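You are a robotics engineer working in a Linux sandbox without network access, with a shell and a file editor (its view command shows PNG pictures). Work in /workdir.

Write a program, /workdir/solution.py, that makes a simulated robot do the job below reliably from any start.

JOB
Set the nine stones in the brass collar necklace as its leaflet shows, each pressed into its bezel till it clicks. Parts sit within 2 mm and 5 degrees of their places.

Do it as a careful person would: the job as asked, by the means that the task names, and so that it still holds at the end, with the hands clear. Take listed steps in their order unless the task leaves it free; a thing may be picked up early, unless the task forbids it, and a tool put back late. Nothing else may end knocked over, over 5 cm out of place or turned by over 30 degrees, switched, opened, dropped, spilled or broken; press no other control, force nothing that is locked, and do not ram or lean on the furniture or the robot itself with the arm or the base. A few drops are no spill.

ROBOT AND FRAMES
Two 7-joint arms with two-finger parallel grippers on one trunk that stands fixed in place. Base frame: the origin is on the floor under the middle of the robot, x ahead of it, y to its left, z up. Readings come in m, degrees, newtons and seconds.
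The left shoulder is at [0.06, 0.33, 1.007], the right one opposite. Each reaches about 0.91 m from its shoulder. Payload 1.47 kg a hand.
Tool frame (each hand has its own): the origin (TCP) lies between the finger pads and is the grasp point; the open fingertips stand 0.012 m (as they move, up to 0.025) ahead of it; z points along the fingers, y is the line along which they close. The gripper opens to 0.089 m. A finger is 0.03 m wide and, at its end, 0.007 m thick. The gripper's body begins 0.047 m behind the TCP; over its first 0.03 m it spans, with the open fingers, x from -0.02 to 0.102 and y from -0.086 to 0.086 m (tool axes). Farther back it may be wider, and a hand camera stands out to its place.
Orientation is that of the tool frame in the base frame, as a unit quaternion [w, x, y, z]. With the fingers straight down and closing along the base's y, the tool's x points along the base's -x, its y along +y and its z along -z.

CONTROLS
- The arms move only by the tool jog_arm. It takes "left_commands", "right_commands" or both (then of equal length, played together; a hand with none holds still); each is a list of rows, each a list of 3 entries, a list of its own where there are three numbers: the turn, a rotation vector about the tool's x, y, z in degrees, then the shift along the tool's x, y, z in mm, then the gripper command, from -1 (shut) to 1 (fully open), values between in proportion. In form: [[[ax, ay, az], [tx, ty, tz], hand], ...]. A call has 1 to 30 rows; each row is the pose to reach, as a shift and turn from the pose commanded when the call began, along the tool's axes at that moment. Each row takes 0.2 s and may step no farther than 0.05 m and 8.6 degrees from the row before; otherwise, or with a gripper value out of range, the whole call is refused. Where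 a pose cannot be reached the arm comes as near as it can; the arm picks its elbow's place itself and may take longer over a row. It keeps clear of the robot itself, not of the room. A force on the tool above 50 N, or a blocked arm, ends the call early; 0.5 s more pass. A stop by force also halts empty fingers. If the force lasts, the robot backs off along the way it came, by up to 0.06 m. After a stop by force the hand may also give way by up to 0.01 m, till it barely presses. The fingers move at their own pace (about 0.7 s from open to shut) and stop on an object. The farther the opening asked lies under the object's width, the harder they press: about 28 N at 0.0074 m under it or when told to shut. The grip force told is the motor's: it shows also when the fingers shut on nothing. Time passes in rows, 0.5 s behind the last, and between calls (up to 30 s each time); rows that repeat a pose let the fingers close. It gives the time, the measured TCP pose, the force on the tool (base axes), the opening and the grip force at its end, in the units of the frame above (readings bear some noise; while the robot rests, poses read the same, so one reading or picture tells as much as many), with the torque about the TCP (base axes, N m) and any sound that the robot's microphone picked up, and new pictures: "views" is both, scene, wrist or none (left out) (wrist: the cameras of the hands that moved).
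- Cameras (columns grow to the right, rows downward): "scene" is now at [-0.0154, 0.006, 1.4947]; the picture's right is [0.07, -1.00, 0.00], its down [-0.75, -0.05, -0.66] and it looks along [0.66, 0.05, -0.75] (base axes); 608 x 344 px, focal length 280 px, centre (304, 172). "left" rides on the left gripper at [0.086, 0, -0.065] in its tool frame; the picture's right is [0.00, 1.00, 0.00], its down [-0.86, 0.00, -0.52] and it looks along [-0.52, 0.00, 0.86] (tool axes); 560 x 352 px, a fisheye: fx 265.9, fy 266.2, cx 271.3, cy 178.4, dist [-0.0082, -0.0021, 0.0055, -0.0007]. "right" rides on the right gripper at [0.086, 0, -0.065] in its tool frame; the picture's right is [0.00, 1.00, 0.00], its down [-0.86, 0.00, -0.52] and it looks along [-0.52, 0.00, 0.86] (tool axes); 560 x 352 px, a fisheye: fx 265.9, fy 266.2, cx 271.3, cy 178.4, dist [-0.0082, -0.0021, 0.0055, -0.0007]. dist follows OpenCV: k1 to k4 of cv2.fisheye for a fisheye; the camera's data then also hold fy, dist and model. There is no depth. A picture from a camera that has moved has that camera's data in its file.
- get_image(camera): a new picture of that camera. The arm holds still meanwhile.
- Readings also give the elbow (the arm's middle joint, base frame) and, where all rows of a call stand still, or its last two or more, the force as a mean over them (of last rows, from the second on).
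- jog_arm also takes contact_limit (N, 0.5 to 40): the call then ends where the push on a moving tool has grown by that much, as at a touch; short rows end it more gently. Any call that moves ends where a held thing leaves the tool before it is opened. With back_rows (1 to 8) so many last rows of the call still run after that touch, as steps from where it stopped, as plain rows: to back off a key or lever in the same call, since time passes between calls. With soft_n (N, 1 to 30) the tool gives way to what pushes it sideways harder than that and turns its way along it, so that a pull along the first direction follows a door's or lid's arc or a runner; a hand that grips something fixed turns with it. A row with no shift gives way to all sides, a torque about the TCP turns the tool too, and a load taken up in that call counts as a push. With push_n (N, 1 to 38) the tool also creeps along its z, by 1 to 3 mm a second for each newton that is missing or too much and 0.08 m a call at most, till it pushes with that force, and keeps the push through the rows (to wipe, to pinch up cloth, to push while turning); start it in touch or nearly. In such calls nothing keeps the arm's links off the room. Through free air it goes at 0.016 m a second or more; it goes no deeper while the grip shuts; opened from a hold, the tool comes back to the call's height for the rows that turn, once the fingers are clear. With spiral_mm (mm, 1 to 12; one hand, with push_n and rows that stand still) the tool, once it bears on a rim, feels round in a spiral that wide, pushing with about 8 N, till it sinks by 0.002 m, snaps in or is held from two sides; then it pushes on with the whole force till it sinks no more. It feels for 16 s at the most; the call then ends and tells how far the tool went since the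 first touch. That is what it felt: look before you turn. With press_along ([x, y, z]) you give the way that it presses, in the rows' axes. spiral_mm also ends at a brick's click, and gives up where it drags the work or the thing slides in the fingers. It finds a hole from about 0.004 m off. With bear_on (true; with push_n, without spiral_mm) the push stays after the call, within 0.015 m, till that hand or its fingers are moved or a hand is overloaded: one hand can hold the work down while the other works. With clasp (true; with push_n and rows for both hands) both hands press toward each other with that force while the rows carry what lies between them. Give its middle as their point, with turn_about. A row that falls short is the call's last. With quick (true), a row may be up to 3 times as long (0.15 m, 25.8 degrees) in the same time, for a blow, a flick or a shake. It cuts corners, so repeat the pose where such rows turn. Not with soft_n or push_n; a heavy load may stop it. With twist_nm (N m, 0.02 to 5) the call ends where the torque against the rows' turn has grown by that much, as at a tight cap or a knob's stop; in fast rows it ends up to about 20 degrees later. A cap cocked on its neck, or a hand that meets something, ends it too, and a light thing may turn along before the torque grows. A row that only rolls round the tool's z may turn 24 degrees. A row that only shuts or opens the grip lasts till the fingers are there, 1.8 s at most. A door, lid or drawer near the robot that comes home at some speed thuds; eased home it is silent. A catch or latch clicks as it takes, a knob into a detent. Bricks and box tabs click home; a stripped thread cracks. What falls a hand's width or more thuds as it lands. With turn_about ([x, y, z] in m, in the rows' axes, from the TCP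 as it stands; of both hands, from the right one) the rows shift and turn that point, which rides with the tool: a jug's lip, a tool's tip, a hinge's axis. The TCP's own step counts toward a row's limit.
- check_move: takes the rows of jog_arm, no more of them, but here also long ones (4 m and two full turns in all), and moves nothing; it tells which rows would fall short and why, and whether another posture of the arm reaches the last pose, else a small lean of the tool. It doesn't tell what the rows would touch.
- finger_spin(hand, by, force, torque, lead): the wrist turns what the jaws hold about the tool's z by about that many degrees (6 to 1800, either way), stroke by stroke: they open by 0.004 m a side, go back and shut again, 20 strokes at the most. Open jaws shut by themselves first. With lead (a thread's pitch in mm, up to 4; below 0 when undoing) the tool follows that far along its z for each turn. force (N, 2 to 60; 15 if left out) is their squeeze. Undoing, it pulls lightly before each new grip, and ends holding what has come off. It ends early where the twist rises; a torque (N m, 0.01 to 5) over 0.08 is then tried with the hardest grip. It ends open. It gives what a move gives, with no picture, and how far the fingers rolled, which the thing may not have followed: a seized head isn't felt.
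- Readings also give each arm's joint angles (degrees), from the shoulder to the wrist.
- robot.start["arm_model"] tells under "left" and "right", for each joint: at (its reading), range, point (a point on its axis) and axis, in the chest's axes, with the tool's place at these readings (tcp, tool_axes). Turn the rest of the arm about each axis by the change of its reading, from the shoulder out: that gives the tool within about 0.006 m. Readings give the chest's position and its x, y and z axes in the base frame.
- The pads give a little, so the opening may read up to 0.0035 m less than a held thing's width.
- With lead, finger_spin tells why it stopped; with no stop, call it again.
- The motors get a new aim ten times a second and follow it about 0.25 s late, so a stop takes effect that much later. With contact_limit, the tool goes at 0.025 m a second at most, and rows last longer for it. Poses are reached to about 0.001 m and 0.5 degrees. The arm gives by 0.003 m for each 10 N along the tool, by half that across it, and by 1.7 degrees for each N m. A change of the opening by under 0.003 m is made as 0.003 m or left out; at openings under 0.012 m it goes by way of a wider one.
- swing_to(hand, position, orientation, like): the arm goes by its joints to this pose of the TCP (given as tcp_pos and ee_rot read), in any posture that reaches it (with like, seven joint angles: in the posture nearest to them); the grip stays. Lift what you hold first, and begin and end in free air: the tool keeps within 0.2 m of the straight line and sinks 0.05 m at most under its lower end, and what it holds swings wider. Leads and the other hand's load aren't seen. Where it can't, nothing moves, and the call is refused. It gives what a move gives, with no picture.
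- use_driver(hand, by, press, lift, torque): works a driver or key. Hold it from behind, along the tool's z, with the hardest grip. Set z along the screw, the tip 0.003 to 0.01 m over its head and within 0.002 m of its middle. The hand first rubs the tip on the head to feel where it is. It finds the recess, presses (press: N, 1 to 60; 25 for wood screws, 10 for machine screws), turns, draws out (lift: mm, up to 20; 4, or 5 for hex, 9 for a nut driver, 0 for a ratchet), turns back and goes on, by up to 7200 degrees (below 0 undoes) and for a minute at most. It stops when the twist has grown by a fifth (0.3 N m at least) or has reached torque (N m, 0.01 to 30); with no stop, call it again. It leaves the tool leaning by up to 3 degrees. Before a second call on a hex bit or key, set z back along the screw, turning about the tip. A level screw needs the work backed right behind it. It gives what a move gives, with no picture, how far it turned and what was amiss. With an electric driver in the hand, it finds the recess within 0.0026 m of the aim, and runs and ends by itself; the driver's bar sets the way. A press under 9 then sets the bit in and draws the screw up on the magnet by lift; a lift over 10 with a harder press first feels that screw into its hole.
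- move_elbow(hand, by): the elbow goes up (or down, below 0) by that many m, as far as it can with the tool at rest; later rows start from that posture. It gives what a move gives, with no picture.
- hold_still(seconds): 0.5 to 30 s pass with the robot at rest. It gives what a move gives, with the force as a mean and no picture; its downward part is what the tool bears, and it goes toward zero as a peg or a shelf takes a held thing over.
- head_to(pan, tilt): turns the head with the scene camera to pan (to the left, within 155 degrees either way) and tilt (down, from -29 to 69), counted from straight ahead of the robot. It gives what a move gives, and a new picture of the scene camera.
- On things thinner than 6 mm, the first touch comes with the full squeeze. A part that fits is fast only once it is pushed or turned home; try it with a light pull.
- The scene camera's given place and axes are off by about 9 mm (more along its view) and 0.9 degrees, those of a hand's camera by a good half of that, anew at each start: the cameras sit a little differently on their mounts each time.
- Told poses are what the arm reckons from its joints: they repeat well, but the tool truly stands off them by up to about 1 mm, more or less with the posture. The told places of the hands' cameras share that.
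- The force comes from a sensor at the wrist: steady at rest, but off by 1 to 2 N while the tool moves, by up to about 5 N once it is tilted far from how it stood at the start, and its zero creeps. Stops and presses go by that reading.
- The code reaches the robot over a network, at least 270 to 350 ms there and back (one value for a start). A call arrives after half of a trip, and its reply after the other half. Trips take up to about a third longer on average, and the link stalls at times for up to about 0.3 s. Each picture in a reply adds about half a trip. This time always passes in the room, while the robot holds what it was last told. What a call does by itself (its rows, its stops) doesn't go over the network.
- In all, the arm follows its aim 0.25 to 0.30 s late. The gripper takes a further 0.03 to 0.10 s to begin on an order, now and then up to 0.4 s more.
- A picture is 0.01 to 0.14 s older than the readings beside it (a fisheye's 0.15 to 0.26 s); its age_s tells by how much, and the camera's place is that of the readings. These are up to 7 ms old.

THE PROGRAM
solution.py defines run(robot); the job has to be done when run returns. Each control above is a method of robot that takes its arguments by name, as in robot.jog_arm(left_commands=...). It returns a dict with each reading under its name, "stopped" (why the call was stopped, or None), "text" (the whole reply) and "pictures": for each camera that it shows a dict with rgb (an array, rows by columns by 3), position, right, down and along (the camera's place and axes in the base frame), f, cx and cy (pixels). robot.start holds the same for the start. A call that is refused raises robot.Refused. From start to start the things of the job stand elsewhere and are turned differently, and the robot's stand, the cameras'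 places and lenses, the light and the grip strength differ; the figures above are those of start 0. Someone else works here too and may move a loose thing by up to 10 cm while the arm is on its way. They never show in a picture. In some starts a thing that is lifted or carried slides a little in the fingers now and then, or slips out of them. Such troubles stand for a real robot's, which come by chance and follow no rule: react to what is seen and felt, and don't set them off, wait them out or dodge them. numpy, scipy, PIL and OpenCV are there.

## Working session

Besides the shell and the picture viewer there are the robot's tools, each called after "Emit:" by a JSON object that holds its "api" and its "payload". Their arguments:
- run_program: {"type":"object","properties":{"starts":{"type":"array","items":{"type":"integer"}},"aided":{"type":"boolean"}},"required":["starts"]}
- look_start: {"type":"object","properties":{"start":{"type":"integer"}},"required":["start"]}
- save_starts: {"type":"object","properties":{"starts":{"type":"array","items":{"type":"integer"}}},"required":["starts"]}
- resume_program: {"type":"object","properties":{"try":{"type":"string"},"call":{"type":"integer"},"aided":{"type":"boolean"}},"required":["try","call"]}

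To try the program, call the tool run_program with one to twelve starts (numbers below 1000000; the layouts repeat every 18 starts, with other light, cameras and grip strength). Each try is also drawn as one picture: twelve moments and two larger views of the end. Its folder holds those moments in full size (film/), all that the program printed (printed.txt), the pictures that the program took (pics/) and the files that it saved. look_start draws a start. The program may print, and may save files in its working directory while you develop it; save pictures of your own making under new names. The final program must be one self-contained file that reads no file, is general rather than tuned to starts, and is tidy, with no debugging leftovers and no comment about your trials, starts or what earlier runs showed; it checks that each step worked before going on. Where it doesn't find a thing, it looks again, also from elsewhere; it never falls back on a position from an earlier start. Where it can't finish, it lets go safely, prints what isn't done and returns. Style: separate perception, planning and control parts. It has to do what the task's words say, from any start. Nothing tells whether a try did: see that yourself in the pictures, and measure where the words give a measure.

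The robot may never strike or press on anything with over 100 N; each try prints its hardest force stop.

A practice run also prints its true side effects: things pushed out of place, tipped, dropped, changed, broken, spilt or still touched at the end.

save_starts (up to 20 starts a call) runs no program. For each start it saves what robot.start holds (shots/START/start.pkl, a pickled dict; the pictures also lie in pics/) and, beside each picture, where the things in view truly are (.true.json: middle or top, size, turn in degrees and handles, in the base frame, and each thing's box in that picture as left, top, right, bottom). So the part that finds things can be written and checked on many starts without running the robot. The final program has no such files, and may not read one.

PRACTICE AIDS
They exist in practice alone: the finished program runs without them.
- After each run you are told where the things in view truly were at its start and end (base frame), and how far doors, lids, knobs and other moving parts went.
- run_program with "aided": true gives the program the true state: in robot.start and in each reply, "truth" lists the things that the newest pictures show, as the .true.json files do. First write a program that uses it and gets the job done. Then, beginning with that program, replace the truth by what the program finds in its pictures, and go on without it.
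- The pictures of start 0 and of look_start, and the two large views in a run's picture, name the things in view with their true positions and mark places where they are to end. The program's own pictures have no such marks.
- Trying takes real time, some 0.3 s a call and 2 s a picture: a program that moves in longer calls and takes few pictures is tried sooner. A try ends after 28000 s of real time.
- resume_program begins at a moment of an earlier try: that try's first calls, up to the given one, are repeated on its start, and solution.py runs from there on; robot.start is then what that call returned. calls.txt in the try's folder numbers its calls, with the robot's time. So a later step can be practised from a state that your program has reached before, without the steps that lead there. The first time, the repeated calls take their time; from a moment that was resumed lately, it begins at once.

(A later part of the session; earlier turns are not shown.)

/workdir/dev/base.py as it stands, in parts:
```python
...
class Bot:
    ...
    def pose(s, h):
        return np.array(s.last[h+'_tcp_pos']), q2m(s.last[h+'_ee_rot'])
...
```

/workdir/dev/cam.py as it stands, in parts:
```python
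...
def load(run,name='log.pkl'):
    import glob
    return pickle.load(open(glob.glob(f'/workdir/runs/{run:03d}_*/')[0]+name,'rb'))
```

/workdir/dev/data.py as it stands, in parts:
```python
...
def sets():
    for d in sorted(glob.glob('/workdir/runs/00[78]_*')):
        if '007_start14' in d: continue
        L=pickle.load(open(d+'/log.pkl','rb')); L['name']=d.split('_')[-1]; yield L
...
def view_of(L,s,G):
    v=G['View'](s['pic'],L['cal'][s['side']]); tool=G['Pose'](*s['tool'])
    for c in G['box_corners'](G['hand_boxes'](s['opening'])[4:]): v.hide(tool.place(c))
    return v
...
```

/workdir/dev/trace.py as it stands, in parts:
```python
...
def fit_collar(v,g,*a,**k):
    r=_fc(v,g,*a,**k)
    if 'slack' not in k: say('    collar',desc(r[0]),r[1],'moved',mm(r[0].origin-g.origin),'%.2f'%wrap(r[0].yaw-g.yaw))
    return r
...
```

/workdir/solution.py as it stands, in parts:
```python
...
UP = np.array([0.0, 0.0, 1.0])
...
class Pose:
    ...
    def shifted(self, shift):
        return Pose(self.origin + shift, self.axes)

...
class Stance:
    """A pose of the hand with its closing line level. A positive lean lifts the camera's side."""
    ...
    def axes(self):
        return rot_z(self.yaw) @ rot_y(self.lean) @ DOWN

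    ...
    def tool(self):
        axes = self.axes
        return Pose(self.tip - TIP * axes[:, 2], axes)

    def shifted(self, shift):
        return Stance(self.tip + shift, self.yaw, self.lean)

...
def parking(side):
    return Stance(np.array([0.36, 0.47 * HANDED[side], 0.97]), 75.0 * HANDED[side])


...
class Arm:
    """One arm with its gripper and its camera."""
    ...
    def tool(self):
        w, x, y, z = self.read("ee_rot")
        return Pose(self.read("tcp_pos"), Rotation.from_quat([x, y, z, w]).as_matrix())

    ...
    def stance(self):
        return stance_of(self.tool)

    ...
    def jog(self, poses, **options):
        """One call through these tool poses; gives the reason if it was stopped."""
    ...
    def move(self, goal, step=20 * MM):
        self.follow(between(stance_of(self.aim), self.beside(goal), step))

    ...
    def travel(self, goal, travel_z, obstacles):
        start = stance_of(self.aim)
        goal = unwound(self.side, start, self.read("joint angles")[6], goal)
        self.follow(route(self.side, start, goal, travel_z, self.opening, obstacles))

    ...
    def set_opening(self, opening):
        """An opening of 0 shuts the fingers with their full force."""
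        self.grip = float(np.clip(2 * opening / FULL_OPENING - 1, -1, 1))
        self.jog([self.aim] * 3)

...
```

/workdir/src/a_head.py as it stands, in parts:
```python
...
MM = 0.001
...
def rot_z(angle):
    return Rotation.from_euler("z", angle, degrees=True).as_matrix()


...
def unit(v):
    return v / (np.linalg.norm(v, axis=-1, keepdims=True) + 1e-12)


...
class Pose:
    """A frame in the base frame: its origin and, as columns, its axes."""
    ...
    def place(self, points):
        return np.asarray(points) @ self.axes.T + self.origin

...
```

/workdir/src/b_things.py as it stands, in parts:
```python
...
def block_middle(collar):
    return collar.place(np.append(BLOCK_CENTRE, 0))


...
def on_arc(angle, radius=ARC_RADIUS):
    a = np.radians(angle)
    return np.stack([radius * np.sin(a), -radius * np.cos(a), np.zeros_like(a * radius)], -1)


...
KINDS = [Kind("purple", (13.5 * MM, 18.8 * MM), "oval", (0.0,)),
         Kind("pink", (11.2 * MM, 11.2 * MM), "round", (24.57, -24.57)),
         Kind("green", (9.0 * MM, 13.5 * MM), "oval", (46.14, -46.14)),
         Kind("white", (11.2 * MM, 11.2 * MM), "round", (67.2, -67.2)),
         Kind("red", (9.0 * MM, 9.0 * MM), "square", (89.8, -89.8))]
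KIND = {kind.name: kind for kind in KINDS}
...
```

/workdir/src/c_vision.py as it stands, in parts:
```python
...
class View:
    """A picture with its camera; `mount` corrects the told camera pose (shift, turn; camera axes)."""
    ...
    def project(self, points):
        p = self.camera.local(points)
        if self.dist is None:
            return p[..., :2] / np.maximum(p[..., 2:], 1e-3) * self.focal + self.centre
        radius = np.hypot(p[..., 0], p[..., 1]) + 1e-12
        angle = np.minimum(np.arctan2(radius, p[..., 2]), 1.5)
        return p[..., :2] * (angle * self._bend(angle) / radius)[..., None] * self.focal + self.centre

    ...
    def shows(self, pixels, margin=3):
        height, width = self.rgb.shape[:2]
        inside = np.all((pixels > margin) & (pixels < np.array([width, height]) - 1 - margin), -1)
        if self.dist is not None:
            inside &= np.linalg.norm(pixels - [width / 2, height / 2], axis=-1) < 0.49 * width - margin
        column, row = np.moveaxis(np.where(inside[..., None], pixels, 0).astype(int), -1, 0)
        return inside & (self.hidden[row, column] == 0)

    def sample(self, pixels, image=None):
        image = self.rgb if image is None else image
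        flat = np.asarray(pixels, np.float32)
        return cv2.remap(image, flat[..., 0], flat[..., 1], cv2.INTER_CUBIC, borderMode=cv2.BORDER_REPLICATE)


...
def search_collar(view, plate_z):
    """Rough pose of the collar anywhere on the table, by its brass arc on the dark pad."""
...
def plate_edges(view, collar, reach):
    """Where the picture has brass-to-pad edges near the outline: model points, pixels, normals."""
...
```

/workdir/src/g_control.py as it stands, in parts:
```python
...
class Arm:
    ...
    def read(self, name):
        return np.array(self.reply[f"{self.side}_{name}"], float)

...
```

```bash
cd /workdir && grep -E "collar|TROUBLE|= plan|> pick|= pick|opening 0.0 -> [1-9]|snap" runs/009_start3/trace.txt | grep -v "> pick" | cut -c1-170
```

```text
[48 89]   = plan Carry(0.4 left S([473.8 275.4 751. ] y-88.4 l0.0) -> S([496.6  42.4 776.7] y115.3 l0.0) bezel)
[55 108]     opening 0.0 -> 26.8 S([473.3 275.3 751.5] y-88.5 l0.2)
[56 109]   = pick P([-0.3 -0.  22.5] y-90.1 t179.6)
[58 114]     collar P([455.  130.3 772.1] y25.2 t0.1) 171 moved [-0.1 -0.2  0.1] -0.08
[72 142]     jog l [] [496.   42.2 809.9] F [-1.2, 2.2, 28.5] op 0.0 ['heard: snap']
[81 160]   = plan Carry(0.0 right S([ 588.5 -179.3  750.6] y80.2 l0.0) -> S([456.   32.9 776.8] y175.2 l0.0) bezel)
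[87 174]     opening 0.0 -> 22.0 S([ 589.6 -178.2  752.9] y80.2 l-0.4)
[88 175]   = pick P([ 1.2  0.  24.5] y74.9 t179.5)
[89 178] !! TROUBLE stopped in row 8 (right hand): the held thing left the tool; the commanded pose is now the measured one
[98 197]   = plan Carry(0.2 left S([421.  291.7 752.8] y171.4 l-6.0) -> S([538.4  71.6 778.4] y25.2 l-6.0) bezel)
[104 211]     opening 0.0 -> 21.6 S([421.2 291.4 752.6] y171.5 l-6.1)
[105 212]   = pick P([ 9.4 -0.  22.5] y-179.9 t173.9)
[107 216]     collar P([454.8 130.2 771.9] y25.2 t0.1) 175 moved [-0.1 -0.2 -0.1] 0.06
[120 242]     jog l [] [529.   67.2 809.7] F [-0.2, 1.7, 19.8] op 0.0 ['heard: snap']
[129 257]     collar P([455.2 130.8 771.6] y25.2 t0.1) 193 moved [ 0.4  0.6 -0.4] -0.05
[136 271]   = plan Carry(9.0 left S([419.7 130.  777.1] y-80.6 l-24.0) -> S([465.  106.6 782.2] y75.0 l54.0) pad)
[141 285]     opening 0.0 -> 22.8 S([420.  129.5 776.5] y-80.8 l-24.3)
[142 287]   = pick P([-2.  -0.4 23.5] y-47.5 t33.7)
[145 295]     collar P([455.5 131.1 772.1] y25.2 t0.1) 148 moved [0.3 0.3 0.1] 0.04
[157 317]   = plan Carry(3.9 left S([467.9 115.6 775.7] y-92.8 l-12.0) -> S([489.4 129.3 784. ] y75.0 l54.0) pad)
[162 331]     opening 0.0 -> 22.0 S([468.  115.4 775.5] y-93.1 l-12.0)
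[163 332]   = pick P([-6.6  0.1 19.6] y-95.4 t101.2)
[164 337] !! TROUBLE stopped in row 18 (left hand): the held thing left the tool; the commanded pose is now the measured one
[172 348]     collar P([455.2 131.  771.6] y25.2 t0.1) 199 moved [-0.3 -0.1 -0.4] -0.02
[179 363]   = plan Carry(0.0 left S([428.2 138.8 775.1] y53.3 l0.0) -> S([456.3  33.5 776.3] y-154.8 l0.0) bezel)
[184 377]     opening 0.0 -> 22.0 S([428.2 139.2 774.8] y53.4 l0.2)
[185 378]   = pick P([ 0.  -0.  21.6] y45.0 t179.8)
[187 384]     collar P([454.7 130.5 771.8] y25.4 t0.1) 120 moved [-0.5 -0.5 -0.2] 0.21
[200 408]     jog l [] [455.7  33.3 809.9] F [-0.8, 1.2, 21.4] op 0.0 ['heard: snap']
[209 427]   = plan Carry(0.2 right S([ 477.3 -108.6  752.3] y108.5 l6.0) -> S([415.9  48.3 778.2] y-64.6 l6.0) bezel)
[215 443]     opening 0.0 -> 18.0 S([ 477.2 -107.2  752.3] y108.7 l6.1)
[216 444]   = pick P([-9.7  0.  22.7] y88.7 t173.9)
[219 452]     collar P([455.9 129.6 771.6] y24.9 t0.2) 167 moved [ 1.3 -0.9 -0.4] -0.53
[233 480]     jog r [] [420.1  38.1 809.7] F [0.2, -2.4, 28.4] op 0.0 ['heard: snap']
[242 497]   = plan Carry(0.3 left S([536.5 257.8 752.5] y-137.5 l-6.0) -> S([544.  106.9 778. ] y114.9 l-6.0) bezel)
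[248 512]     opening 0.0 -> 18.0 S([536.2 257.6 752.2] y-137.5 l-6.2)
[249 514]   = pick P([ 9.3  0.  22.5] y-269.4 t173.8)
[251 518]     collar P([455.5 130.3 772.4] y25.2 t0.2) 135 moved [-0.4  0.7  0.4] 0.34
[265 546]     jog l [] [547.7  99.6 809.5] F [-0.6, 1.6, 27.2] op 0.0 ['heard: snap']
[274 563]   = plan Carry(0.2 right S([ 390.9 -114.7  752.1] y175.1 l-6.0) -> S([381.3  53.5 778.7] y-154.8 l-6.0) bezel)
[280 577]     opening 0.0 -> 21.6 S([ 390.5 -113.9  752.4] y175.4 l-6.1)
[281 579]   = pick P([ 9.6  0.  23.3] y-179.7 t173.9)
[283 582]     collar P([455.6 130.1 772.4] y24.1 t0.1) 74 moved [ 0.1 -0.1  0.4] -1.10
[283 582]     collar P([455.6 130.1 772.4] y24.1 t0.1) 73 moved [ 1.5 -0.3  0.4] -7.88
[297 615]     jog r [] [389.2  58.9 810.1] F [0.2, -0.4, 22.1] op 0.0 ['heard: snap']
[306 633]   = plan Carry(0.8 left S([618.9 364.9 747.2] y178.6 l0.0) -> S([489.3 126.6 777.7] y75.0 l24.0) pad)
[312 646]     opening 0.0 -> 22.0 S([619.7 364.6 746.9] y178.9 l-0.0)
[313 648]   = pick P([-8.6  0.4 20.1] y-180.3 t156.2)
[315 652]     collar P([453.3 128.4 772.5] y25.4 t0.0) 126 moved [-2.4 -1.7  0.5] 1.28
[327 673]   = plan Carry(0.0 left S([492.7 134.3 775.4] y42.0 l0.0) -> S([550.7 132.8 777.3] y70.4 l0.0) bezel)
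[332 686]     opening 0.0 -> 22.0 S([492.8 134.9 775.2] y42.1 l-0.4)
[333 687]   = pick P([-0.2 -0.  21.9] y45.1 t179.6)
[335 690]     collar P([453.9 128.  772.3] y25.8 t0.2) 103 moved [ 0.7 -0.3  0.3] 0.43
[335 690]     collar P([453.9 128.  772.3] y25.8 t0.2) 103 moved [ 0.4 -0.8  0.3] -2.16
[349 717]     jog l [] [550.6 133.9 809.7] F [-0.5, 0.5, 26.9] op 0.0 ['heard: snap']
[358 734]   = plan Carry(0.0 right S([ 497.7 -187.1  750.5] y117.8 l0.0) -> S([366.3  85.2 777.1] y115.8 l0.0) bezel)
[364 749]     opening 0.0 -> 18.0 S([ 498.3 -187.3  750.7] y117.5 l0.2)
[365 751]   = pick P([-0.6  0.  22.3] y-269.3 t179.8)
[367 754]     collar P([453.  127.6 771.4] y25.0 t0.0) 129 moved [-0.9 -0.4 -0.6] -0.82
[382 794]     jog r [] [362.8  87.7 810. ] F [0.4, 1.8, 19.6] op 0.0 ['heard: snap']
[392 815]   = plan Carry(0.2 left S([432.7 363.6 752.7] y158.3 l-6.0) -> S([537.3 177.5 777.7] y115.0 l-6.0) bezel)
[398 828]     opening 0.0 -> 18.0 S([432.8 364.2 752.7] y158.2 l-6.3)
[399 830]   = pick P([ 9.6 -0.  22.8] y-268.4 t173.7)
[401 833]     collar P([455.2 127.6 772.4] y26.0 t0.2) 144 moved [ 2.2 -0.   0.4] 0.98
[407 861] !! TROUBLE the left arm fell short
[416 872]     collar P([450.9 127.3 771.6] y26.5 t0.1) 169 moved [-4.4 -0.2 -0.4] 0.48
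[423 887]   = plan Carry(0.0 left S([539.6 167.1 777.5] y116.0 l0.0) -> S([538.3 170.5 776.4] y116.5 l0.0) bezel)
[428 898]     opening 0.0 -> 18.0 S([540.1 167.3 777.3] y115.9 l-0.0)
[430 902]   = pick P([ 0.1 -0.  22. ] y-269.4 t179.9)
[432 904]     collar P([451.6 127.1 772.4] y26.4 t0.1) 164 moved [ 0.7 -0.3  0.4] -0.05
[447 944]     jog l [] [540.4 171.7 809.7] F [-1.2, 2.0, 28.5] op 0.0 ['heard: snap']
```

```bash
cd /workdir && awk -F'[][ ]' '($2>=281 && $2<=298) || ($2>=399 && $2<=407) || ($2>=366 && $2<=382)' runs/009_start3/trace.txt | cut -c1-330
```

```text
[281 579]   = pick P([ 9.6  0.  23.3] y-179.7 t173.9)
[281 579] > insert (r, white, P([ 9.6  0.  23.3] y-179.7 t173.9), -6)
[283 582]     collar P([455.6 130.1 772.4] y24.1 t0.1) 74 moved [ 0.1 -0.1  0.4] -1.10
[283 582]     collar P([455.6 130.1 772.4] y24.1 t0.1) 73 moved [ 1.5 -0.3  0.4] -7.88
[283 582]     check pic 68 (array([-0. ,  0.3, -0. ]), np.float64(0.0)) [0.6, 0.6]
[283 582]   = line_up (S([380.   55.2 779.2] y-155.6 l-6.0), -67.2)
[285 587]     jog r ['contact_limit'] [382.2  55.3 806.8] F [0.2, -0.1, 1.2] op 0.0216 ['stopped in row 10 (right hand): touch']
[286 589]     jog r ['contact_limit'] [382.   55.7 807.2] F [0.4, -0.2, 1.2] op 0.0216 ['stopped in row 3 (right hand): touch']
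[287 596]     jog r ['push_n', 'spiral_mm', 'press_along'] [380.9  51.1 803.9] F [0.7, 0.5, 1.2] op 0.0216 ['the right tool went since the first touch: [-0.0018, -0.004, -0.0018]', 'stopped in row 3 (right hand): it sank and bears again, or is held from two sides; the commanded pose is now the measured one']
[288 598]     opening 26.6 -> 26.4 S([378.8  50.3 779. ] y-156.0 l-5.1)
[289 599]   = insert -67.2
[289 599] > press_home (r, white, -67.2)
[290 601]     opening 0.0 -> 0.0 S([378.7  49.8 807.4] y-156.0 l-5.1)
[292 606]     jog r ['contact_limit'] [389.2  58.8 811.7] F [0.3, 0.0, 1.2] op 0.0 ['stopped in row 11 (right hand): touch']
[293 608]     jog r ['contact_limit'] [389.3  59.1 811.7] F [0.3, 0.1, 1.3] op 0.0 ['stopped in row 5 (right hand): touch']
[294 610]     jog r [] [389.4  59.6 811.5] F [-0.4, -2.1, 7.4] op 0.0 []
[295 611]     jog r [] [389.5  59.4 811.4] F [-0.5, 0.0, 9.7] op 0.0 []
[296 613]     jog r [] [389.4  59.3 811.3] F [0.1, -0.2, 14.9] op 0.0 []
[297 615]     jog r [] [389.2  58.9 810.1] F [0.2, -0.4, 22.1] op 0.0 ['heard: snap']
[298 617] > examine (white[611. 367. 752.]0.32)
[367 754]     collar P([453.  127.6 771.4] y25.0 t0.0) 129 moved [-0.9 -0.4 -0.6] -0.82
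[367 754]     check pic 83 (array([-0.6,  0. , -0. ]), np.float64(0.1)) [0.68, 0.68]
[367 754]   = line_up (S([364.9  86.  776.2] y115.6 l0.0), -89.8)
[369 758]     jog r ['contact_limit'] [365.4  86.6 805.7] F [-0.1, 0.3, 1.4] op 0.018 ['stopped in row 7 (right hand): touch']
[370 760]     jog r ['contact_limit'] [366.1  86.2 805.7] F [0.0, 0.3, 1.0] op 0.018 ['stopped in row 5 (right hand): touch']
[371 761]     jog r ['contact_limit'] [366.1  86.3 805.7] F [0.3, 0.3, 0.4] op 0.018 ['stopped in row 4 (right hand): touch']
[372 775]     jog r ['push_n', 'spiral_mm', 'press_along'] [368.3  81.5 802.1] F [2.2, -2.7, 3.5] op 0.018 ['the right tool went since the first touch: [0.0021, -0.0049, -0.0037]', 'stopped in row 3 (right hand): it sank and bears again, or is held from two sides; the commanded pose is now the measured one']
[373 777]     opening 23.0 -> 22.8 S([368.2  81.5 777.1] y115.4 l-0.1)
[374 778]   = insert -89.8
[374 778] > press_home (r, red, -89.8)
[375 780]     opening 0.0 -> 0.0 S([366.1  83.2 807.5] y115.7 l-0.4)
[377 784]     jog r ['contact_limit'] [362.7  87.9 811.9] F [-0.1, 0.1, 1.2] op 0.0 ['stopped in row 10 (right hand): touch']
[378 786]     jog r ['contact_limit'] [363.   87.9 811.8] F [0.1, 0.3, 1.3] op 0.0 ['stopped in row 4 (right hand): touch']
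[379 788]     jog r [] [363.1  88.2 811.6] F [-0.7, -2.0, 7.4] op 0.0 []
[380 790]     jog r [] [362.9  88.2 811.5] F [0.2, -1.4, 10.5] op 0.0 []
[381 792]     jog r [] [362.8  88.  811.4] F [0.1, 0.1, 15.1] op 0.0 []
[382 794]     jog r [] [362.8  87.7 810. ] F [0.4, 1.8, 19.6] op 0.0 ['heard: snap']
[399 830]   = pick P([ 9.6 -0.  22.8] y-268.4 t173.7)
[399 830] > insert (l, red, P([ 9.6 -0.  22.8] y-268.4 t173.7), -6)
[401 833]     collar P([455.2 127.6 772.4] y26.0 t0.2) 144 moved [ 2.2 -0.   0.4] 0.98
[401 833]     check pic 88 (array([-0.4,  0.1,  0. ]), np.float64(2.3)) [0.63, 0.63]
[401 833]   = line_up (S([538.8 179.3 778.7] y115.3 l-6.0), 89.8)
[403 838]     jog l ['contact_limit'] [540.2 176.8 807.6] F [-0.7, 0.8, 1.1] op 0.018 ['stopped in row 9 (left hand): touch']
[404 840]     jog l ['contact_limit'] [540.2 176.7 807.6] F [-0.5, 0.9, 0.8] op 0.018 ['stopped in row 5 (left hand): touch']
[405 857]     jog l ['push_n', 'spiral_mm', 'press_along'] [536.8 174.4 803.5] F [1.7, 0.1, 8.7] op 0.018 ['the left tool went since the first touch: [-0.0034, -0.0021, -0.0042]']
[406 859]     opening 23.0 -> 22.8 S([535.9 176.5 778.7] y114.9 l-5.4)
[407 861] !! TROUBLE the left arm fell short
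```

```bash
cd /workdir && cat dev/sol.py dev/data.py && cat > dev/q1.py <<'E'
from sol import *
import pickle
L=pickle.load(open('/workdir/runs/009_start3/log.pkl','rb'))
ims=[]
for i,(o,yaw) in ((68,((455.6,130.1,772.4),24.1)),(83,((453,127.6,771.4),25.0)),(88,((455.2,127.6,772.4),26.0)),(22,None or ((455.0,130.3,772.1),25.2))):
    e=L[i]; v=View(e['pic'],e['mount'])
    c=Pose(np.array(o)*MM,rot_z(yaw))
    im=cv2.resize(np.asarray(e['pic']['rgb']),None,fx=1.6,fy=1.6,interpolation=cv2.INTER_CUBIC)
    pts,px,nn=plate_edges(v,c,2)
    for p in px: cv2.circle(im,tuple(((p+0.5)*1.6-0.5).round().astype(int)),1,(255,0,0),-1)
    ims.append(im)
    print(i,[ (t['centre'],t['yaw']) for t in e['truth'] if 'collar' in t['name']], block_middle(c).round(4))
cv2.imwrite('/workdir/dev/v/q1.png',np.vstack([np.hstack(ims[:2]),np.hstack(ims[2:])])[...,::-1])
E
cd dev && python3 q1.py
```

```text
import glob
exec(''.join(open(f).read() for f in sorted(glob.glob('/workdir/src/[a-f]*.py'))), globals())
from cam import mosaic, crop, load
import pickle
np.set_printoptions(precision=2,suppress=True,linewidth=170)
import pickle,glob,numpy as np
def sets():
    for d in sorted(glob.glob('/workdir/runs/00[78]_*')):
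        if '007_start14' in d: continue
        L=pickle.load(open(d+'/log.pkl','rb')); L['name']=d.split('_')[-1]; yield L
def stones_in(s): return [t for t in s['truth'] or [] if t['name'].endswith('stone')]
def colour_of(t): return t['name'].split()[1]
def view_of(L,s,G):
    v=G['View'](s['pic'],L['cal'][s['side']]); tool=G['Pose'](*s['tool'])
    for c in G['box_corners'](G['hand_boxes'](s['opening'])[4:]): v.hide(tool.place(c))
    return v
def world_of(L,G):
    lt=[t for s in L['shots'] for t in (s['truth'] or []) if 'leaflet' in t['name']][0]
    lp=G['Pose'](np.array(lt['centre'][:2]+[0.74]),G['rot_z'](lt['yaw']+90)); lp=lp.shifted(lp.axes[:,0]*-0.095)
    v=view_of(L,[s for s in L['shots'] if s['tag']=='cal'][0],G)
    c=G['fit_collar'](v,G['search_collar'](v,.772),(14,8,4,2,2))[0]
    return c,lp,G['find_mat'](G['View'](L['scene']))
68 [([0.472, 0.094, 0.758], 25.0)] [0.47 0.09 0.77]
83 [([0.47, 0.092, 0.758], 25.0)] [0.47 0.09 0.77]
88 [([0.472, 0.091, 0.758], 26.0)] [0.47 0.09 0.77]
22 [([0.472, 0.094, 0.758], 25.0)] [0.47 0.09 0.77]
```

View /workdir/dev/v/q1.png

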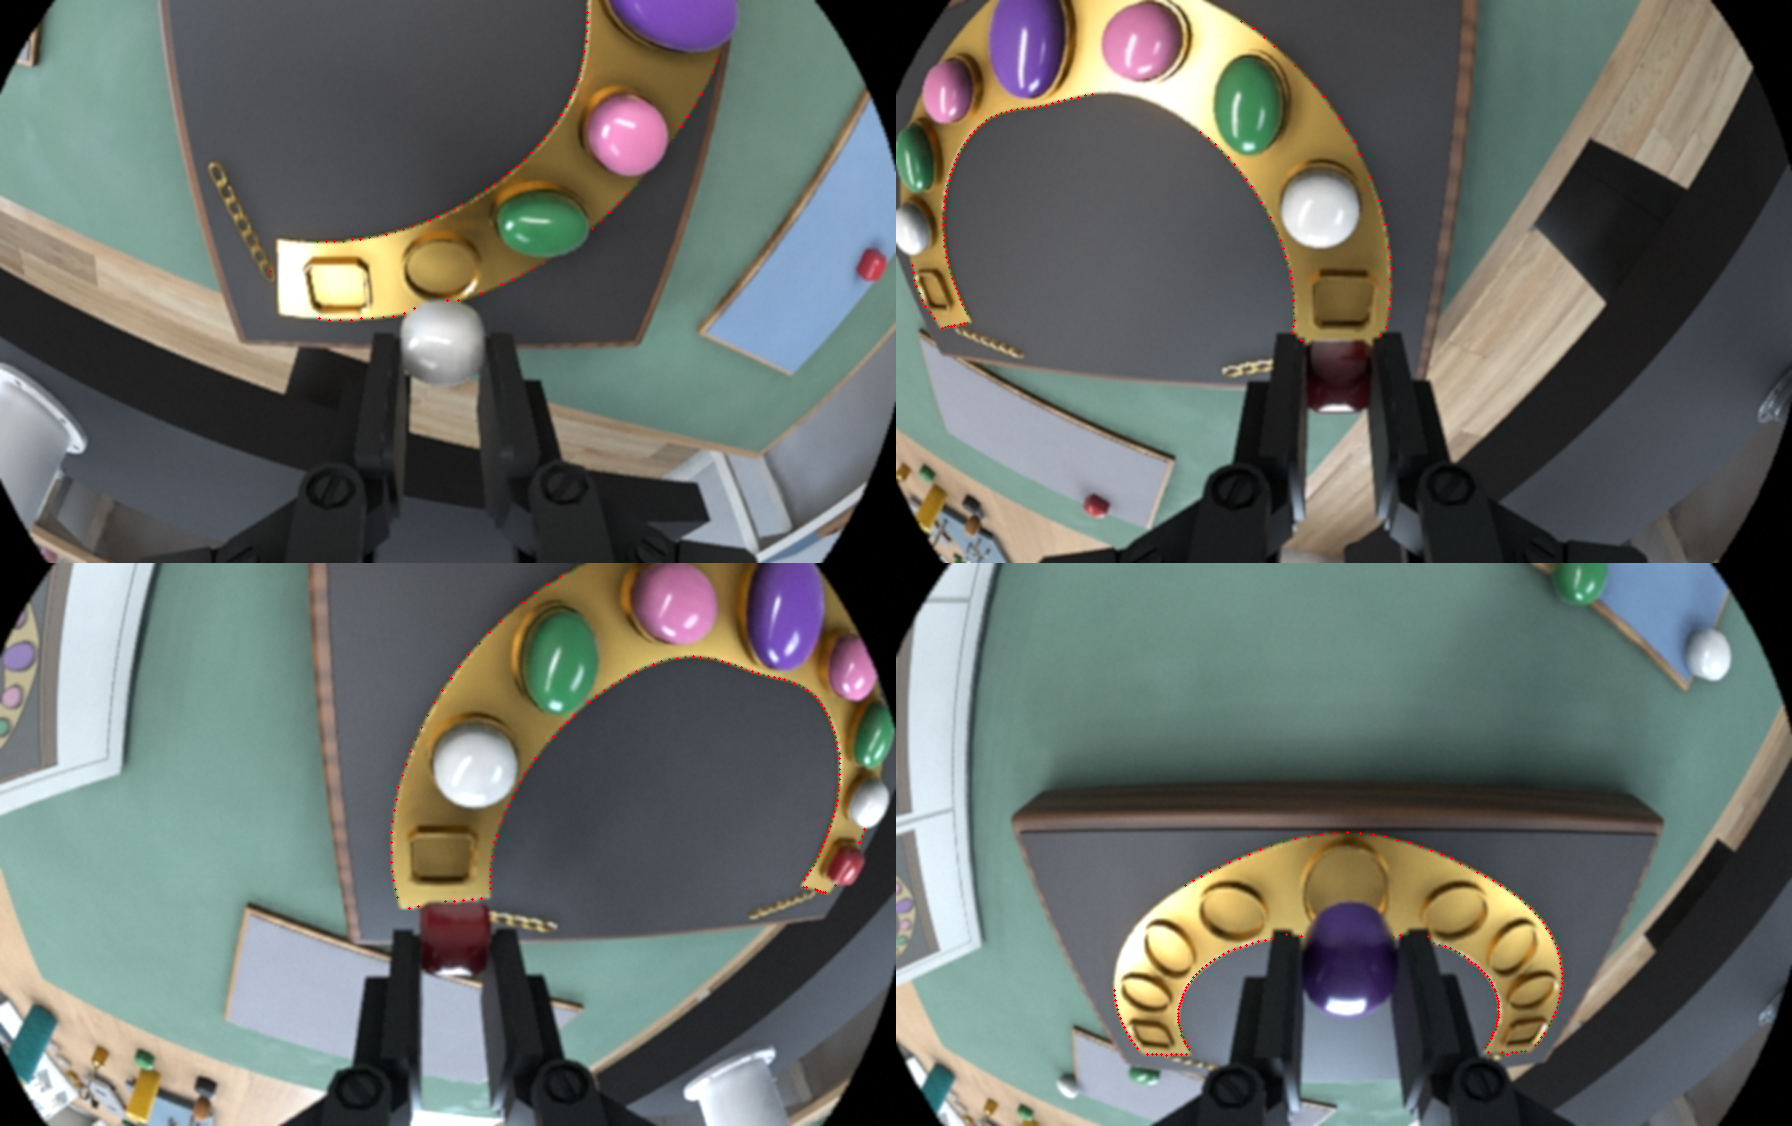

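```bash
cd /workdir && cat > dev/q2.py <<'E'
from sol import *
L=pickle.load(open('/workdir/runs/009_start3/log.pkl','rb'))
ims=[]
def rect(v,c,ang,z,half=20,res=0.1):
    x,y=np.meshgrid(np.arange(-half,half,res),np.arange(half,-half,-res))
    p=c.place(on_arc(ang)+np.dstack([x,y,np.full_like(x,z)])*MM)
    im=np.clip(v.sample(v.project(p)),0,255).astype(np.uint8).copy()
    return im
for i,(o,yaw),ang,k in ((68,((455.6,130.1,772.4),25.1),-89.8,'red'),(83,((453,127.6,771.4),25.0),-89.8,'red'),(88,((455.2,127.6,772.4),26.0),89.8,'red'),(68,((455.6,130.1,772.4),25.1),-67.2,'white')):
    e=L[i]; v=View(e['pic'],e['mount'])
    c=Pose(np.array(o)*MM,rot_z(yaw))
    im=rect(v,c,ang,4.5)
    g=KIND[k].points; g=g[abs(g[:,2]+6.5*MM)<1e-6]
    h=cv2.convexHull((np.c_[g[:,0]/MM+20,20-g[:,1]/MM]*10).astype(np.int32))
    cv2.polylines(im,[h],True,(255,0,0),1); ims.append(im)
cv2.imwrite('/workdir/dev/v/q1.png',np.hstack(ims)[...,::-1])
T=L[-1]['truth']
for t in T: print(t['name'],t['centre'],t['yaw'])
E
cd dev && python3 q2.py
```

```text
brass collar on its setting block [0.469, 0.091, 0.758] 26.0
square red stone [0.538, 0.17, 0.81] 27.0
round white stone [0.387, 0.053, 0.779] -117.0
oval green stone [0.418, 0.035, 0.779] 28.0
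round pink stone [0.527, 0.064, 0.779] -33.0
large purple stone [0.494, 0.039, 0.779] -155.0
round pink stone [0.454, 0.029, 0.779] 118.0
oval green stone [0.544, 0.096, 0.779] -155.0
round white stone [0.549, 0.132, 0.779] 161.0
square red stone [0.365, 0.081, 0.779] 26.0
grey stone board [0.5, 0.32, 0.743] -90.0
necklace leaflet [0.775, -0.003, 0.873] -90.0
blue stone board [0.503, -0.156, 0.743] -87.0
spindle cap [0.685, 0.55, 0.747] 90.0
crank handle [0.615, 0.579, 0.759] -90.0
```

View /workdir/dev/v/q1.png

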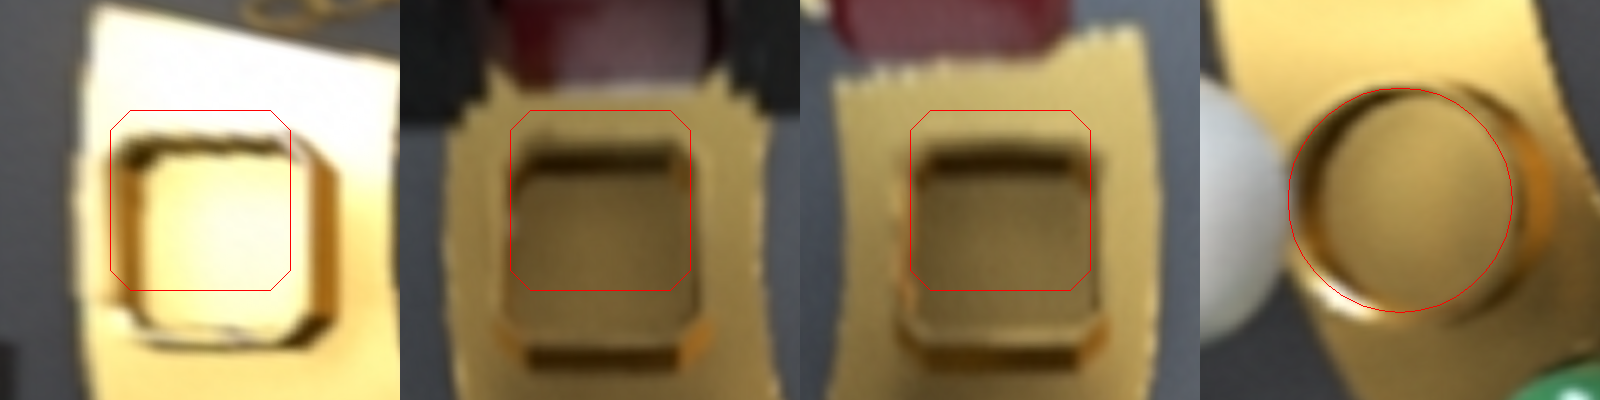

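```bash
cd /workdir && cat > dev/q3.py <<'E'
from sol import *
import data
G=globals()
views=[]
for L in data.sets():
    for s in L['shots']:
        if s['tag']=='cal':
            v=data.view_of(L,s,G); c0=search_collar(v,.772)
            if c0 is None: continue
            c,a=fit_collar(v,c0,(14,8,4,2,2))
            if a>150: views.append((v,c))
print(len(views))
res=0.1; half=26
x,y=np.meshgrid(np.arange(-half,half+.01,res),np.arange(half,-half-.01,-res))
ims=[]
for k in KINDS:
  for ang in k.bezel_angles:
    acc=0;n=0; 
    for v,c in views:
        p=c.place(on_arc(ang)+np.dstack([x,y,np.full_like(x,4.3)])*MM); px=v.project(p)
        if not v.shows(px[::40,::40]).all(): continue
        g=np.log(v.sample(px)[...,:2].mean(-1).clip(1)+10)
        h=g-cv2.medianBlur(np.clip(g*45,0,255).astype(np.uint8),61)/45.
        acc=acc+np.minimum(abs(h),0.4); n+=1
    acc=acc/n
    # symmetric centre within ring
    r=np.hypot(x/(k.half[0]/MM+1),y/(k.half[1]/MM+1)) if k.cut!='square' else np.maximum(abs(x),abs(y))/10
    best=[]
    for dx in np.arange(-15,16):
        for dy in np.arange(-50,16) if k.cut=='square' else np.arange(-15,16):
            sh=np.roll(acc,(dy,-dx),(0,1))[::4,::4]; m=(r[::4,::4]<1.22)
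            best.append((np.corrcoef(sh[m],sh[::-1,::-1][m])[0,1],dx*res,dy*res))
    b=max(best); p=on_arc(ang)/MM+[b[1],b[2],0]
    print(k.name,ang,n,np.round(b,2),'r %.2f ang %.2f'%(np.hypot(p[0],p[1]),np.degrees(np.arctan2(p[0],-p[1]))))
    im=cv2.cvtColor(np.clip(acc*900,0,255).astype(np.uint8),cv2.COLOR_GRAY2BGR)
    g=k.points; g=g[abs(g[:,2]+6.5*MM)<1e-6]
    cv2.polylines(im,[cv2.convexHull((np.c_[g[:,0]/MM+half+b[1],half-g[:,1]/MM-b[2]]*10).astype(np.int32))],True,(0,0,255),1)
    ims.append(cv2.resize(im,None,fx=0.6,fy=0.6,interpolation=cv2.INTER_AREA))
ims.append(ims[0]*0)
cv2.imwrite('/workdir/dev/v/q1.png',np.vstack([np.hstack(ims[:5]),np.hstack(ims[5:])]))
E
cd dev && time python3 q3.py
```

```text
83
purple 0.0 81 [0.82 0.2  0.7 ] r 96.80 ang 0.12
pink 24.57 81 [ 0.74 -0.6   1.  ] r 96.34 ang 24.49
pink -24.57 79 [0.71 1.5  0.6 ] r 96.34 ang -23.91
green 46.14 77 [ 0.72 -1.4   0.4 ] r 96.22 ang 45.73
green -46.14 77 [0.71 1.5  0.2 ] r 96.28 ang -45.61
white 67.2 73 [ 0.71 -1.5  -0.2 ] r 96.20 ang 66.74
white -67.2 71 [ 0.71  1.5  -0.5 ] r 96.32 ang -66.58
red 89.8 66 [ 0.76 -1.5  -3.8 ] r 96.09 ang 87.53
red -89.8 58 [ 0.73  1.5  -4.1 ] r 96.10 ang -87.35
real	1m8.099s
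user	1m9.115s
sys	0m2.040s
```

View /workdir/dev/v/q1.png

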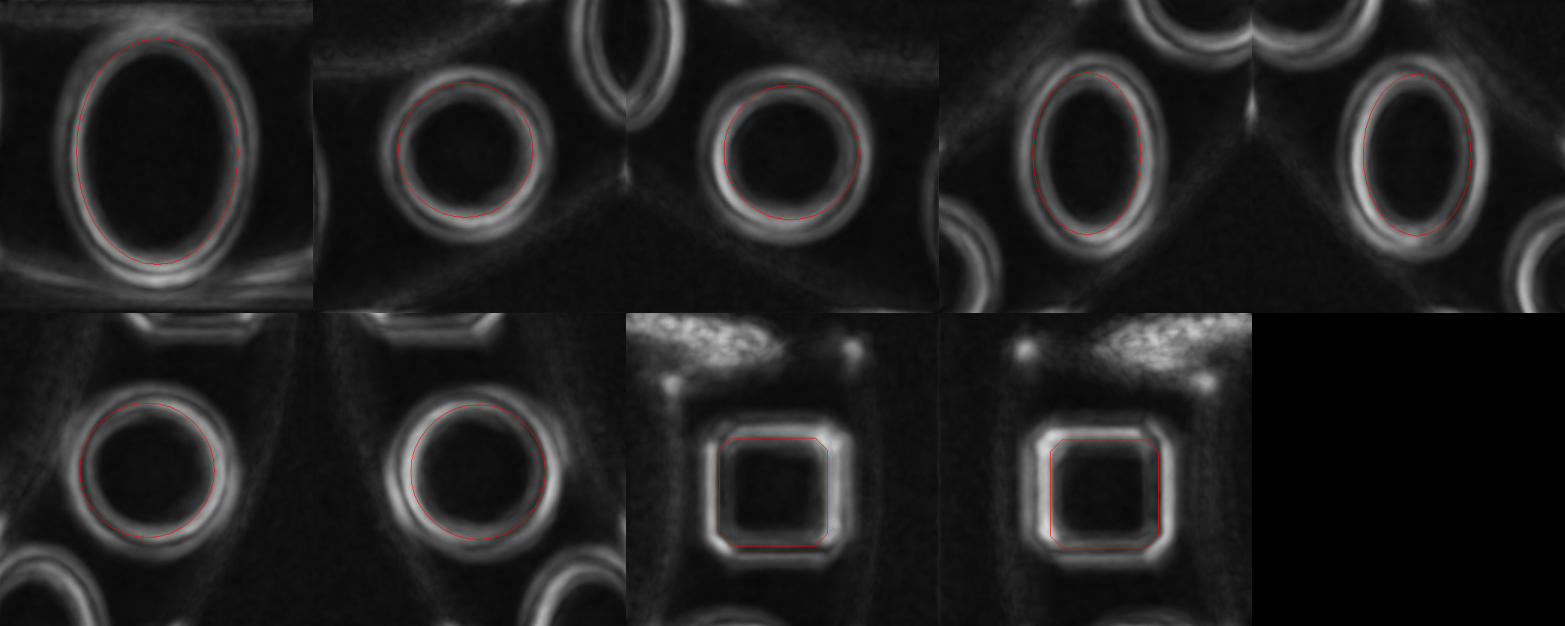

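```bash
cd /workdir && python3 - <<'E'
import re
s=open('dev/q3.py').read()
a=s.index('    # symmetric centre'); b=s.index("    b=max(best)")
s=s[:a]+'''    g=k.points; g=g[abs(g[:,2]+6.5*MM)<1e-6][:,:2]/MM
    if k.cut=='square':
        t=np.linspace(-6,6,9); o=np.ones(9); P=np.vstack([np.c_[t,9*o],np.c_[t,-9*o],np.c_[9*o,t],np.c_[-9*o,t]]); N=np.vstack([np.c_[0*o,o],np.c_[0*o,-o],np.c_[o,0*o],np.c_[-o,0*o]])
    else: P=g; N=unit(g/np.array(k.half)**2)
    best=[]
    def at(q): return ndimage.map_coordinates(acc,[(half-q[:,1])*10,(q[:,0]+half)*10],order=1)
    for w in (0.8,1.0,1.2,1.4,1.6):
      for dx in np.arange(-1.5,1.51,.1):
        for dy in np.arange(-1.5,1.51,.1)-(3.8 if k.cut=='square' else 0):
            q=P+[dx,dy]
            best.append(((at(q+N*(w-1.2))+at(q+N*(w+1.2))-2*at(q+N*w)).mean(),dx,dy,w))
'''+s[b:]
open('dev/q3.py','w').write(s)
E
cd dev && time python3 q3.py
```

```text
83
purple 0.0 81 [0.06 0.1  0.3  1.4 ] r 97.20 ang 0.06
pink 24.57 81 [0.07 0.   0.   1.2 ] r 97.50 ang 24.57
pink -24.57 79 [ 0.07  0.2  -0.2   1.2 ] r 97.60 ang -24.41
green 46.14 77 [ 0.08 -0.1   0.    1.2 ] r 97.43 ang 46.10
green -46.14 77 [ 0.08  0.2  -0.1   1.2 ] r 97.43 ang -46.02
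white 67.2 73 [ 0.08 -0.1  -0.2   1.2 ] r 97.49 ang 67.07
white -67.2 71 [ 0.08  0.3  -0.4   1.  ] r 97.38 ang -66.91
red 89.8 66 [ 0.06  0.   -2.7   1.4 ] r 97.55 ang 88.21
red -89.8 58 [ 0.09  0.2  -3.1   1.4 ] r 97.36 ang -87.97
real	0m57.863s
user	0m58.945s
sys	0m1.619s
```

```bash
cd /workdir && cat src/[a-g]*.py > solution.py && cat >> solution.py <<'E'
np.set_printoptions(precision=1,suppress=True,linewidth=200)
def show(arm,tag):
    q=arm.read('joint angles')
    d=(arm.tool.origin-arm.aim.origin)*1000; r=Rotation.from_matrix(arm.tool.axes@arm.aim.axes.T).as_rotvec(degrees=True)
    print(tag,'%.0f'%arm.reply['time_s'],'d',d,'r',r,'q',q[:3].round(),[l[:150] for l in arm.reply['text'].split('\n') if l and not l.startswith(('left_','right_','chest','head','time','left joints'))] or '')
def swing(arm,pose,like):
    x,y,z,w=Rotation.from_matrix(pose.axes).as_quat()
    try: arm.reply=arm.robot.swing_to(hand=arm.side,position=pose.origin.tolist(),orientation=[w,x,y,z],like=[float(a) for a in like]); arm.aim=pose
    except arm.robot.Refused as e: print('refused',e)
def run(robot):
    arm=Arm(robot,'left'); none=np.zeros((0,3))
    def go(s,z=0.85):
        try: arm.travel(s,z,none)
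        except Trouble as t: print(t)
    A=Stance(np.array([0.55,0.3,0.86]),60.,0.)
    go(A); show(arm,'A')
    for k in range(3):
        arm.move(A.shifted(UP*0.02)); show(arm,'up'); arm.move(A); show(arm,'dn')
    arm.jog([arm.aim]*3); show(arm,'still'); arm.set_opening(0.03); show(arm,'grip')
    arm.jog([arm.aim.shifted(np.array([0.04*k,0.01*k,0.])) for k in range(1,9)]); show(arm,'far')
    arm.aim=arm.tool
    arm.jog([arm.aim.shifted(np.array([-0.04*k,0.,0.])) for k in range(1,6)]); show(arm,'back')
    q=arm.read('joint angles'); swing(arm,arm.tool,q); show(arm,'null swing')
    go(Stance(np.array([0.6,0.1,0.86]),-100.,0.)); show(arm,'B')
    arm.reply=robot.move_elbow(hand='left',by=-0.06); show(arm,'elbow dn')
    arm.jog([arm.aim]*3); show(arm,'still')
    arm.reply=robot.move_elbow(hand='left',by=0.3); show(arm,'elbow up')
    arm.jog([arm.aim]*3); show(arm,'still')
    q=arm.read('joint angles'); swing(arm,arm.aim,[q[0]+q[2],q[1],0,*q[3:]]); show(arm,'swing')
    arm.jog([arm.aim]*3); show(arm,'still')
    go(parking('left'),0.97); show(arm,'park')
    q=arm.read('joint angles'); swing(arm,arm.aim,[q[0]+q[2],q[1],0,*q[3:]]); show(arm,'swing')
    go(Stance(np.array([0.45,0.42,0.78]),60.,0.)); show(arm,'C')
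    arm.jog([arm.aim.shifted(-UP*k*0.002) for k in range(1,25)],contact_limit=4); print(arm.stance.tip*1000)
    arm.aim=Pose(np.append(Stance(np.array([0.45,0.42,0.78]),60.,0.).tool.origin[:2],arm.tool.origin[2]),Stance(np.zeros(3),60.,0.).axes); show(arm,'touch')
    for k in range(3): arm.jog([arm.aim.shifted(UP*0.02)]*2); show(arm,'up')
E
```

```text
(no output)
```

Emit:
{"api": "run_program", "payload": {"starts": [1], "aided": true}}

```text
start 1: the program ran to its end; ended at 59 s after 28 calls; force stops 0; side effects: none; picture: runs/012_start1/film.png
truly, at the start (base frame, m): brass collar on its setting block middle [0.569, -0.043, 0.758], turned -86.0 degrees; square red stone middle [0.509, 0.188, 0.753], turned 99.0 degrees; round white stone middle [0.56, -0.227, 0.753], turned -96.0 degrees; oval green stone middle [0.479, -0.236, 0.753], turned -8.0 degrees; round pink stone middle [0.625, 0.184, 0.751], turned 78.0 degrees; large purple stone middle [0.559, 0.25, 0.753], turned -25.0 degrees; round pink stone middle [0.482, -0.288, 0.753], turned 17.0 degrees; oval green stone middle [0.473, 0.166, 0.753], turned 140.0 degrees; round white stone middle [0.477, 0.254, 0.753], turned -23.0 degrees; square red stone middle [0.597, -0.235, 0.753], turned -169.0 degrees; blue stone board middle [0.575, -0.272, 0.743], turned -92.0 degrees; grey stone board middle [0.528, 0.239, 0.743], turned -79.0 degrees; necklace leaflet middle [0.826, -0.026, 0.873], turned -99.0 degrees
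truly, at the end (base frame, m): brass collar on its setting block middle [0.569, -0.043, 0.758], turned -86.0 degrees; square red stone middle [0.509, 0.188, 0.753], turned 99.0 degrees; round white stone middle [0.56, -0.227, 0.753], turned -96.0 degrees; oval green stone middle [0.479, -0.236, 0.753], turned -8.0 degrees; round pink stone middle [0.625, 0.184, 0.751], turned 78.0 degrees; large purple stone middle [0.559, 0.25, 0.753], turned -25.0 degrees; round pink stone middle [0.482, -0.288, 0.753], turned 17.0 degrees; oval green stone middle [0.473, 0.166, 0.753], turned 140.0 degrees; round white stone middle [0.477, 0.254, 0.753], turned -23.0 degrees; square red stone middle [0.597, -0.235, 0.753], turned -169.0 degrees; grey stone board middle [0.528, 0.239, 0.743], turned -79.0 degrees; crank handle middle [0.665, 0.479, 0.759], turned -90.0 degrees; blue stone board middle [0.575, -0.272, 0.743], turned -92.0 degrees; spindle cap middle [0.735, 0.45, 0.747], turned 90.0 degrees; empty yellow core middle [0.735, 0.51, 0.771], turned -90.0 degrees; thread guide middle [0.8, 0.51, 0.776], turned -90.0 degrees
A 3 d [ 0.4 -0.1  0.2] r [-0.2  0.1  0. ] q [ 26.  10. -23.] 
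up 4 d [-0.4 -0.4  0.2] r [-0.1  0.1 -0.2] q [ 26.   8. -24.] 
dn 6 d [ 0.1 -0.3 -0.4] r [-0.2  0.1 -0.2] q [ 26.  10. -23.] 
up 7 d [ 0.3 -0.1  0.2] r [-0.1  0.1 -0.2] q [ 26.   9. -23.] 
dn 8 d [-0.3 -0.3  0.3] r [-0.1  0.1 -0.2] q [ 25.  10. -23.] 
up 10 d [ 0.1 -0.3 -0.1] r [-0.1  0.1 -0.2] q [ 25.   9. -23.] 
dn 11 d [-0.5  0.  -0.3] r [-0.2  0.1 -0.2] q [ 25.  10. -22.] 
still 13 d [-0.4  0.  -0.2] r [-0.1  0.1 -0.2] q [ 25.  10. -22.] 
grip 15 d [-0.4  0.  -0.2] r [-0.1  0.1 -0.2] q [ 25.  10. -22.] 
far 18 d [-97.6 -24.6   0.7] r [-0.1 -0.1 -0.2] q [  1.  69. -18.] ['left hand out of reach, approached as far as the arm can: row 6 (row 6: the arm is stretched; short by 0.018 m and 0.0 degrees)']
back 21 d [ 0.5 -0.2  0.2] r [ 0.   0.2 -0. ] q [ 21.  15. -26.] 
null swing 22 d [ 0.  -0.1 -0.1] r [0. 0. 0.] q [ 21.  15. -26.] 
B 29 d [0.1 0.2 0.4] r [-0.2 -0.1  0.2] q [ 58.  34. -44.] 
elbow dn 30 d [-0.6 -0.8 -0.1] r [-0.2 -0.1 -0.1] q [ 74.  54. -74.] 
still 32 d [-0.3  0.2  0.3] r [-0.2 -0.1  0. ] q [ 74.  54. -74.] 
elbow up 34 d [0.1 0.6 0.1] r [0.  0.2 0. ] q [ 37.  28. -17.] ['left hand out of reach, approached as far as the arm can: row 1']
still 35 d [0.1 0.4 0.2] r [-0.1  0.1  0. ] q [ 37.  28. -17.] 
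swing 37 d [0.6 0.5 0.1] r [-0.1  0.1  0. ] q [25. 27. -2.] 
still 38 d [0.4 0.2 0. ] r [-0.1  0.1  0. ] q [25. 27. -2.] 
park 46 d [-0.6 -0.2 -0.1] r [-0.2 -0.1  0.2] q [ 14. -35. -32.] 
swing 48 d [-0.1 -0.1  0. ] r [-0.2 -0.1  0.2] q [-10. -29. -13.] 
C 50 d [ 0.1 -0.3  0.2] r [0.3 0.  0.3] q [ -1.   4. -12.] 
[449.9 419.8 740.1]
touch 56 d [-0.1 -0.3  0. ] r [0.3 0.  0.3] q [ -2.  10. -10.] ["stopped in row 22 (left hand): the force on the tool changed by as much as was asked; the commanded pose now lies on the row's line, as far along as t"]
up 57 d [-0.2  0.7  0.1] r [0.3 0.  0.3] q [ -2.   7. -11.] 
up 58 d [0.  0.6 0.1] r [0.3 0.  0.3] q [ -2.   4. -11.] 
up 59 d [-0.1  0.3 -0. ] r [0.3 0.  0.3] q [ -2.   1. -11.]
```

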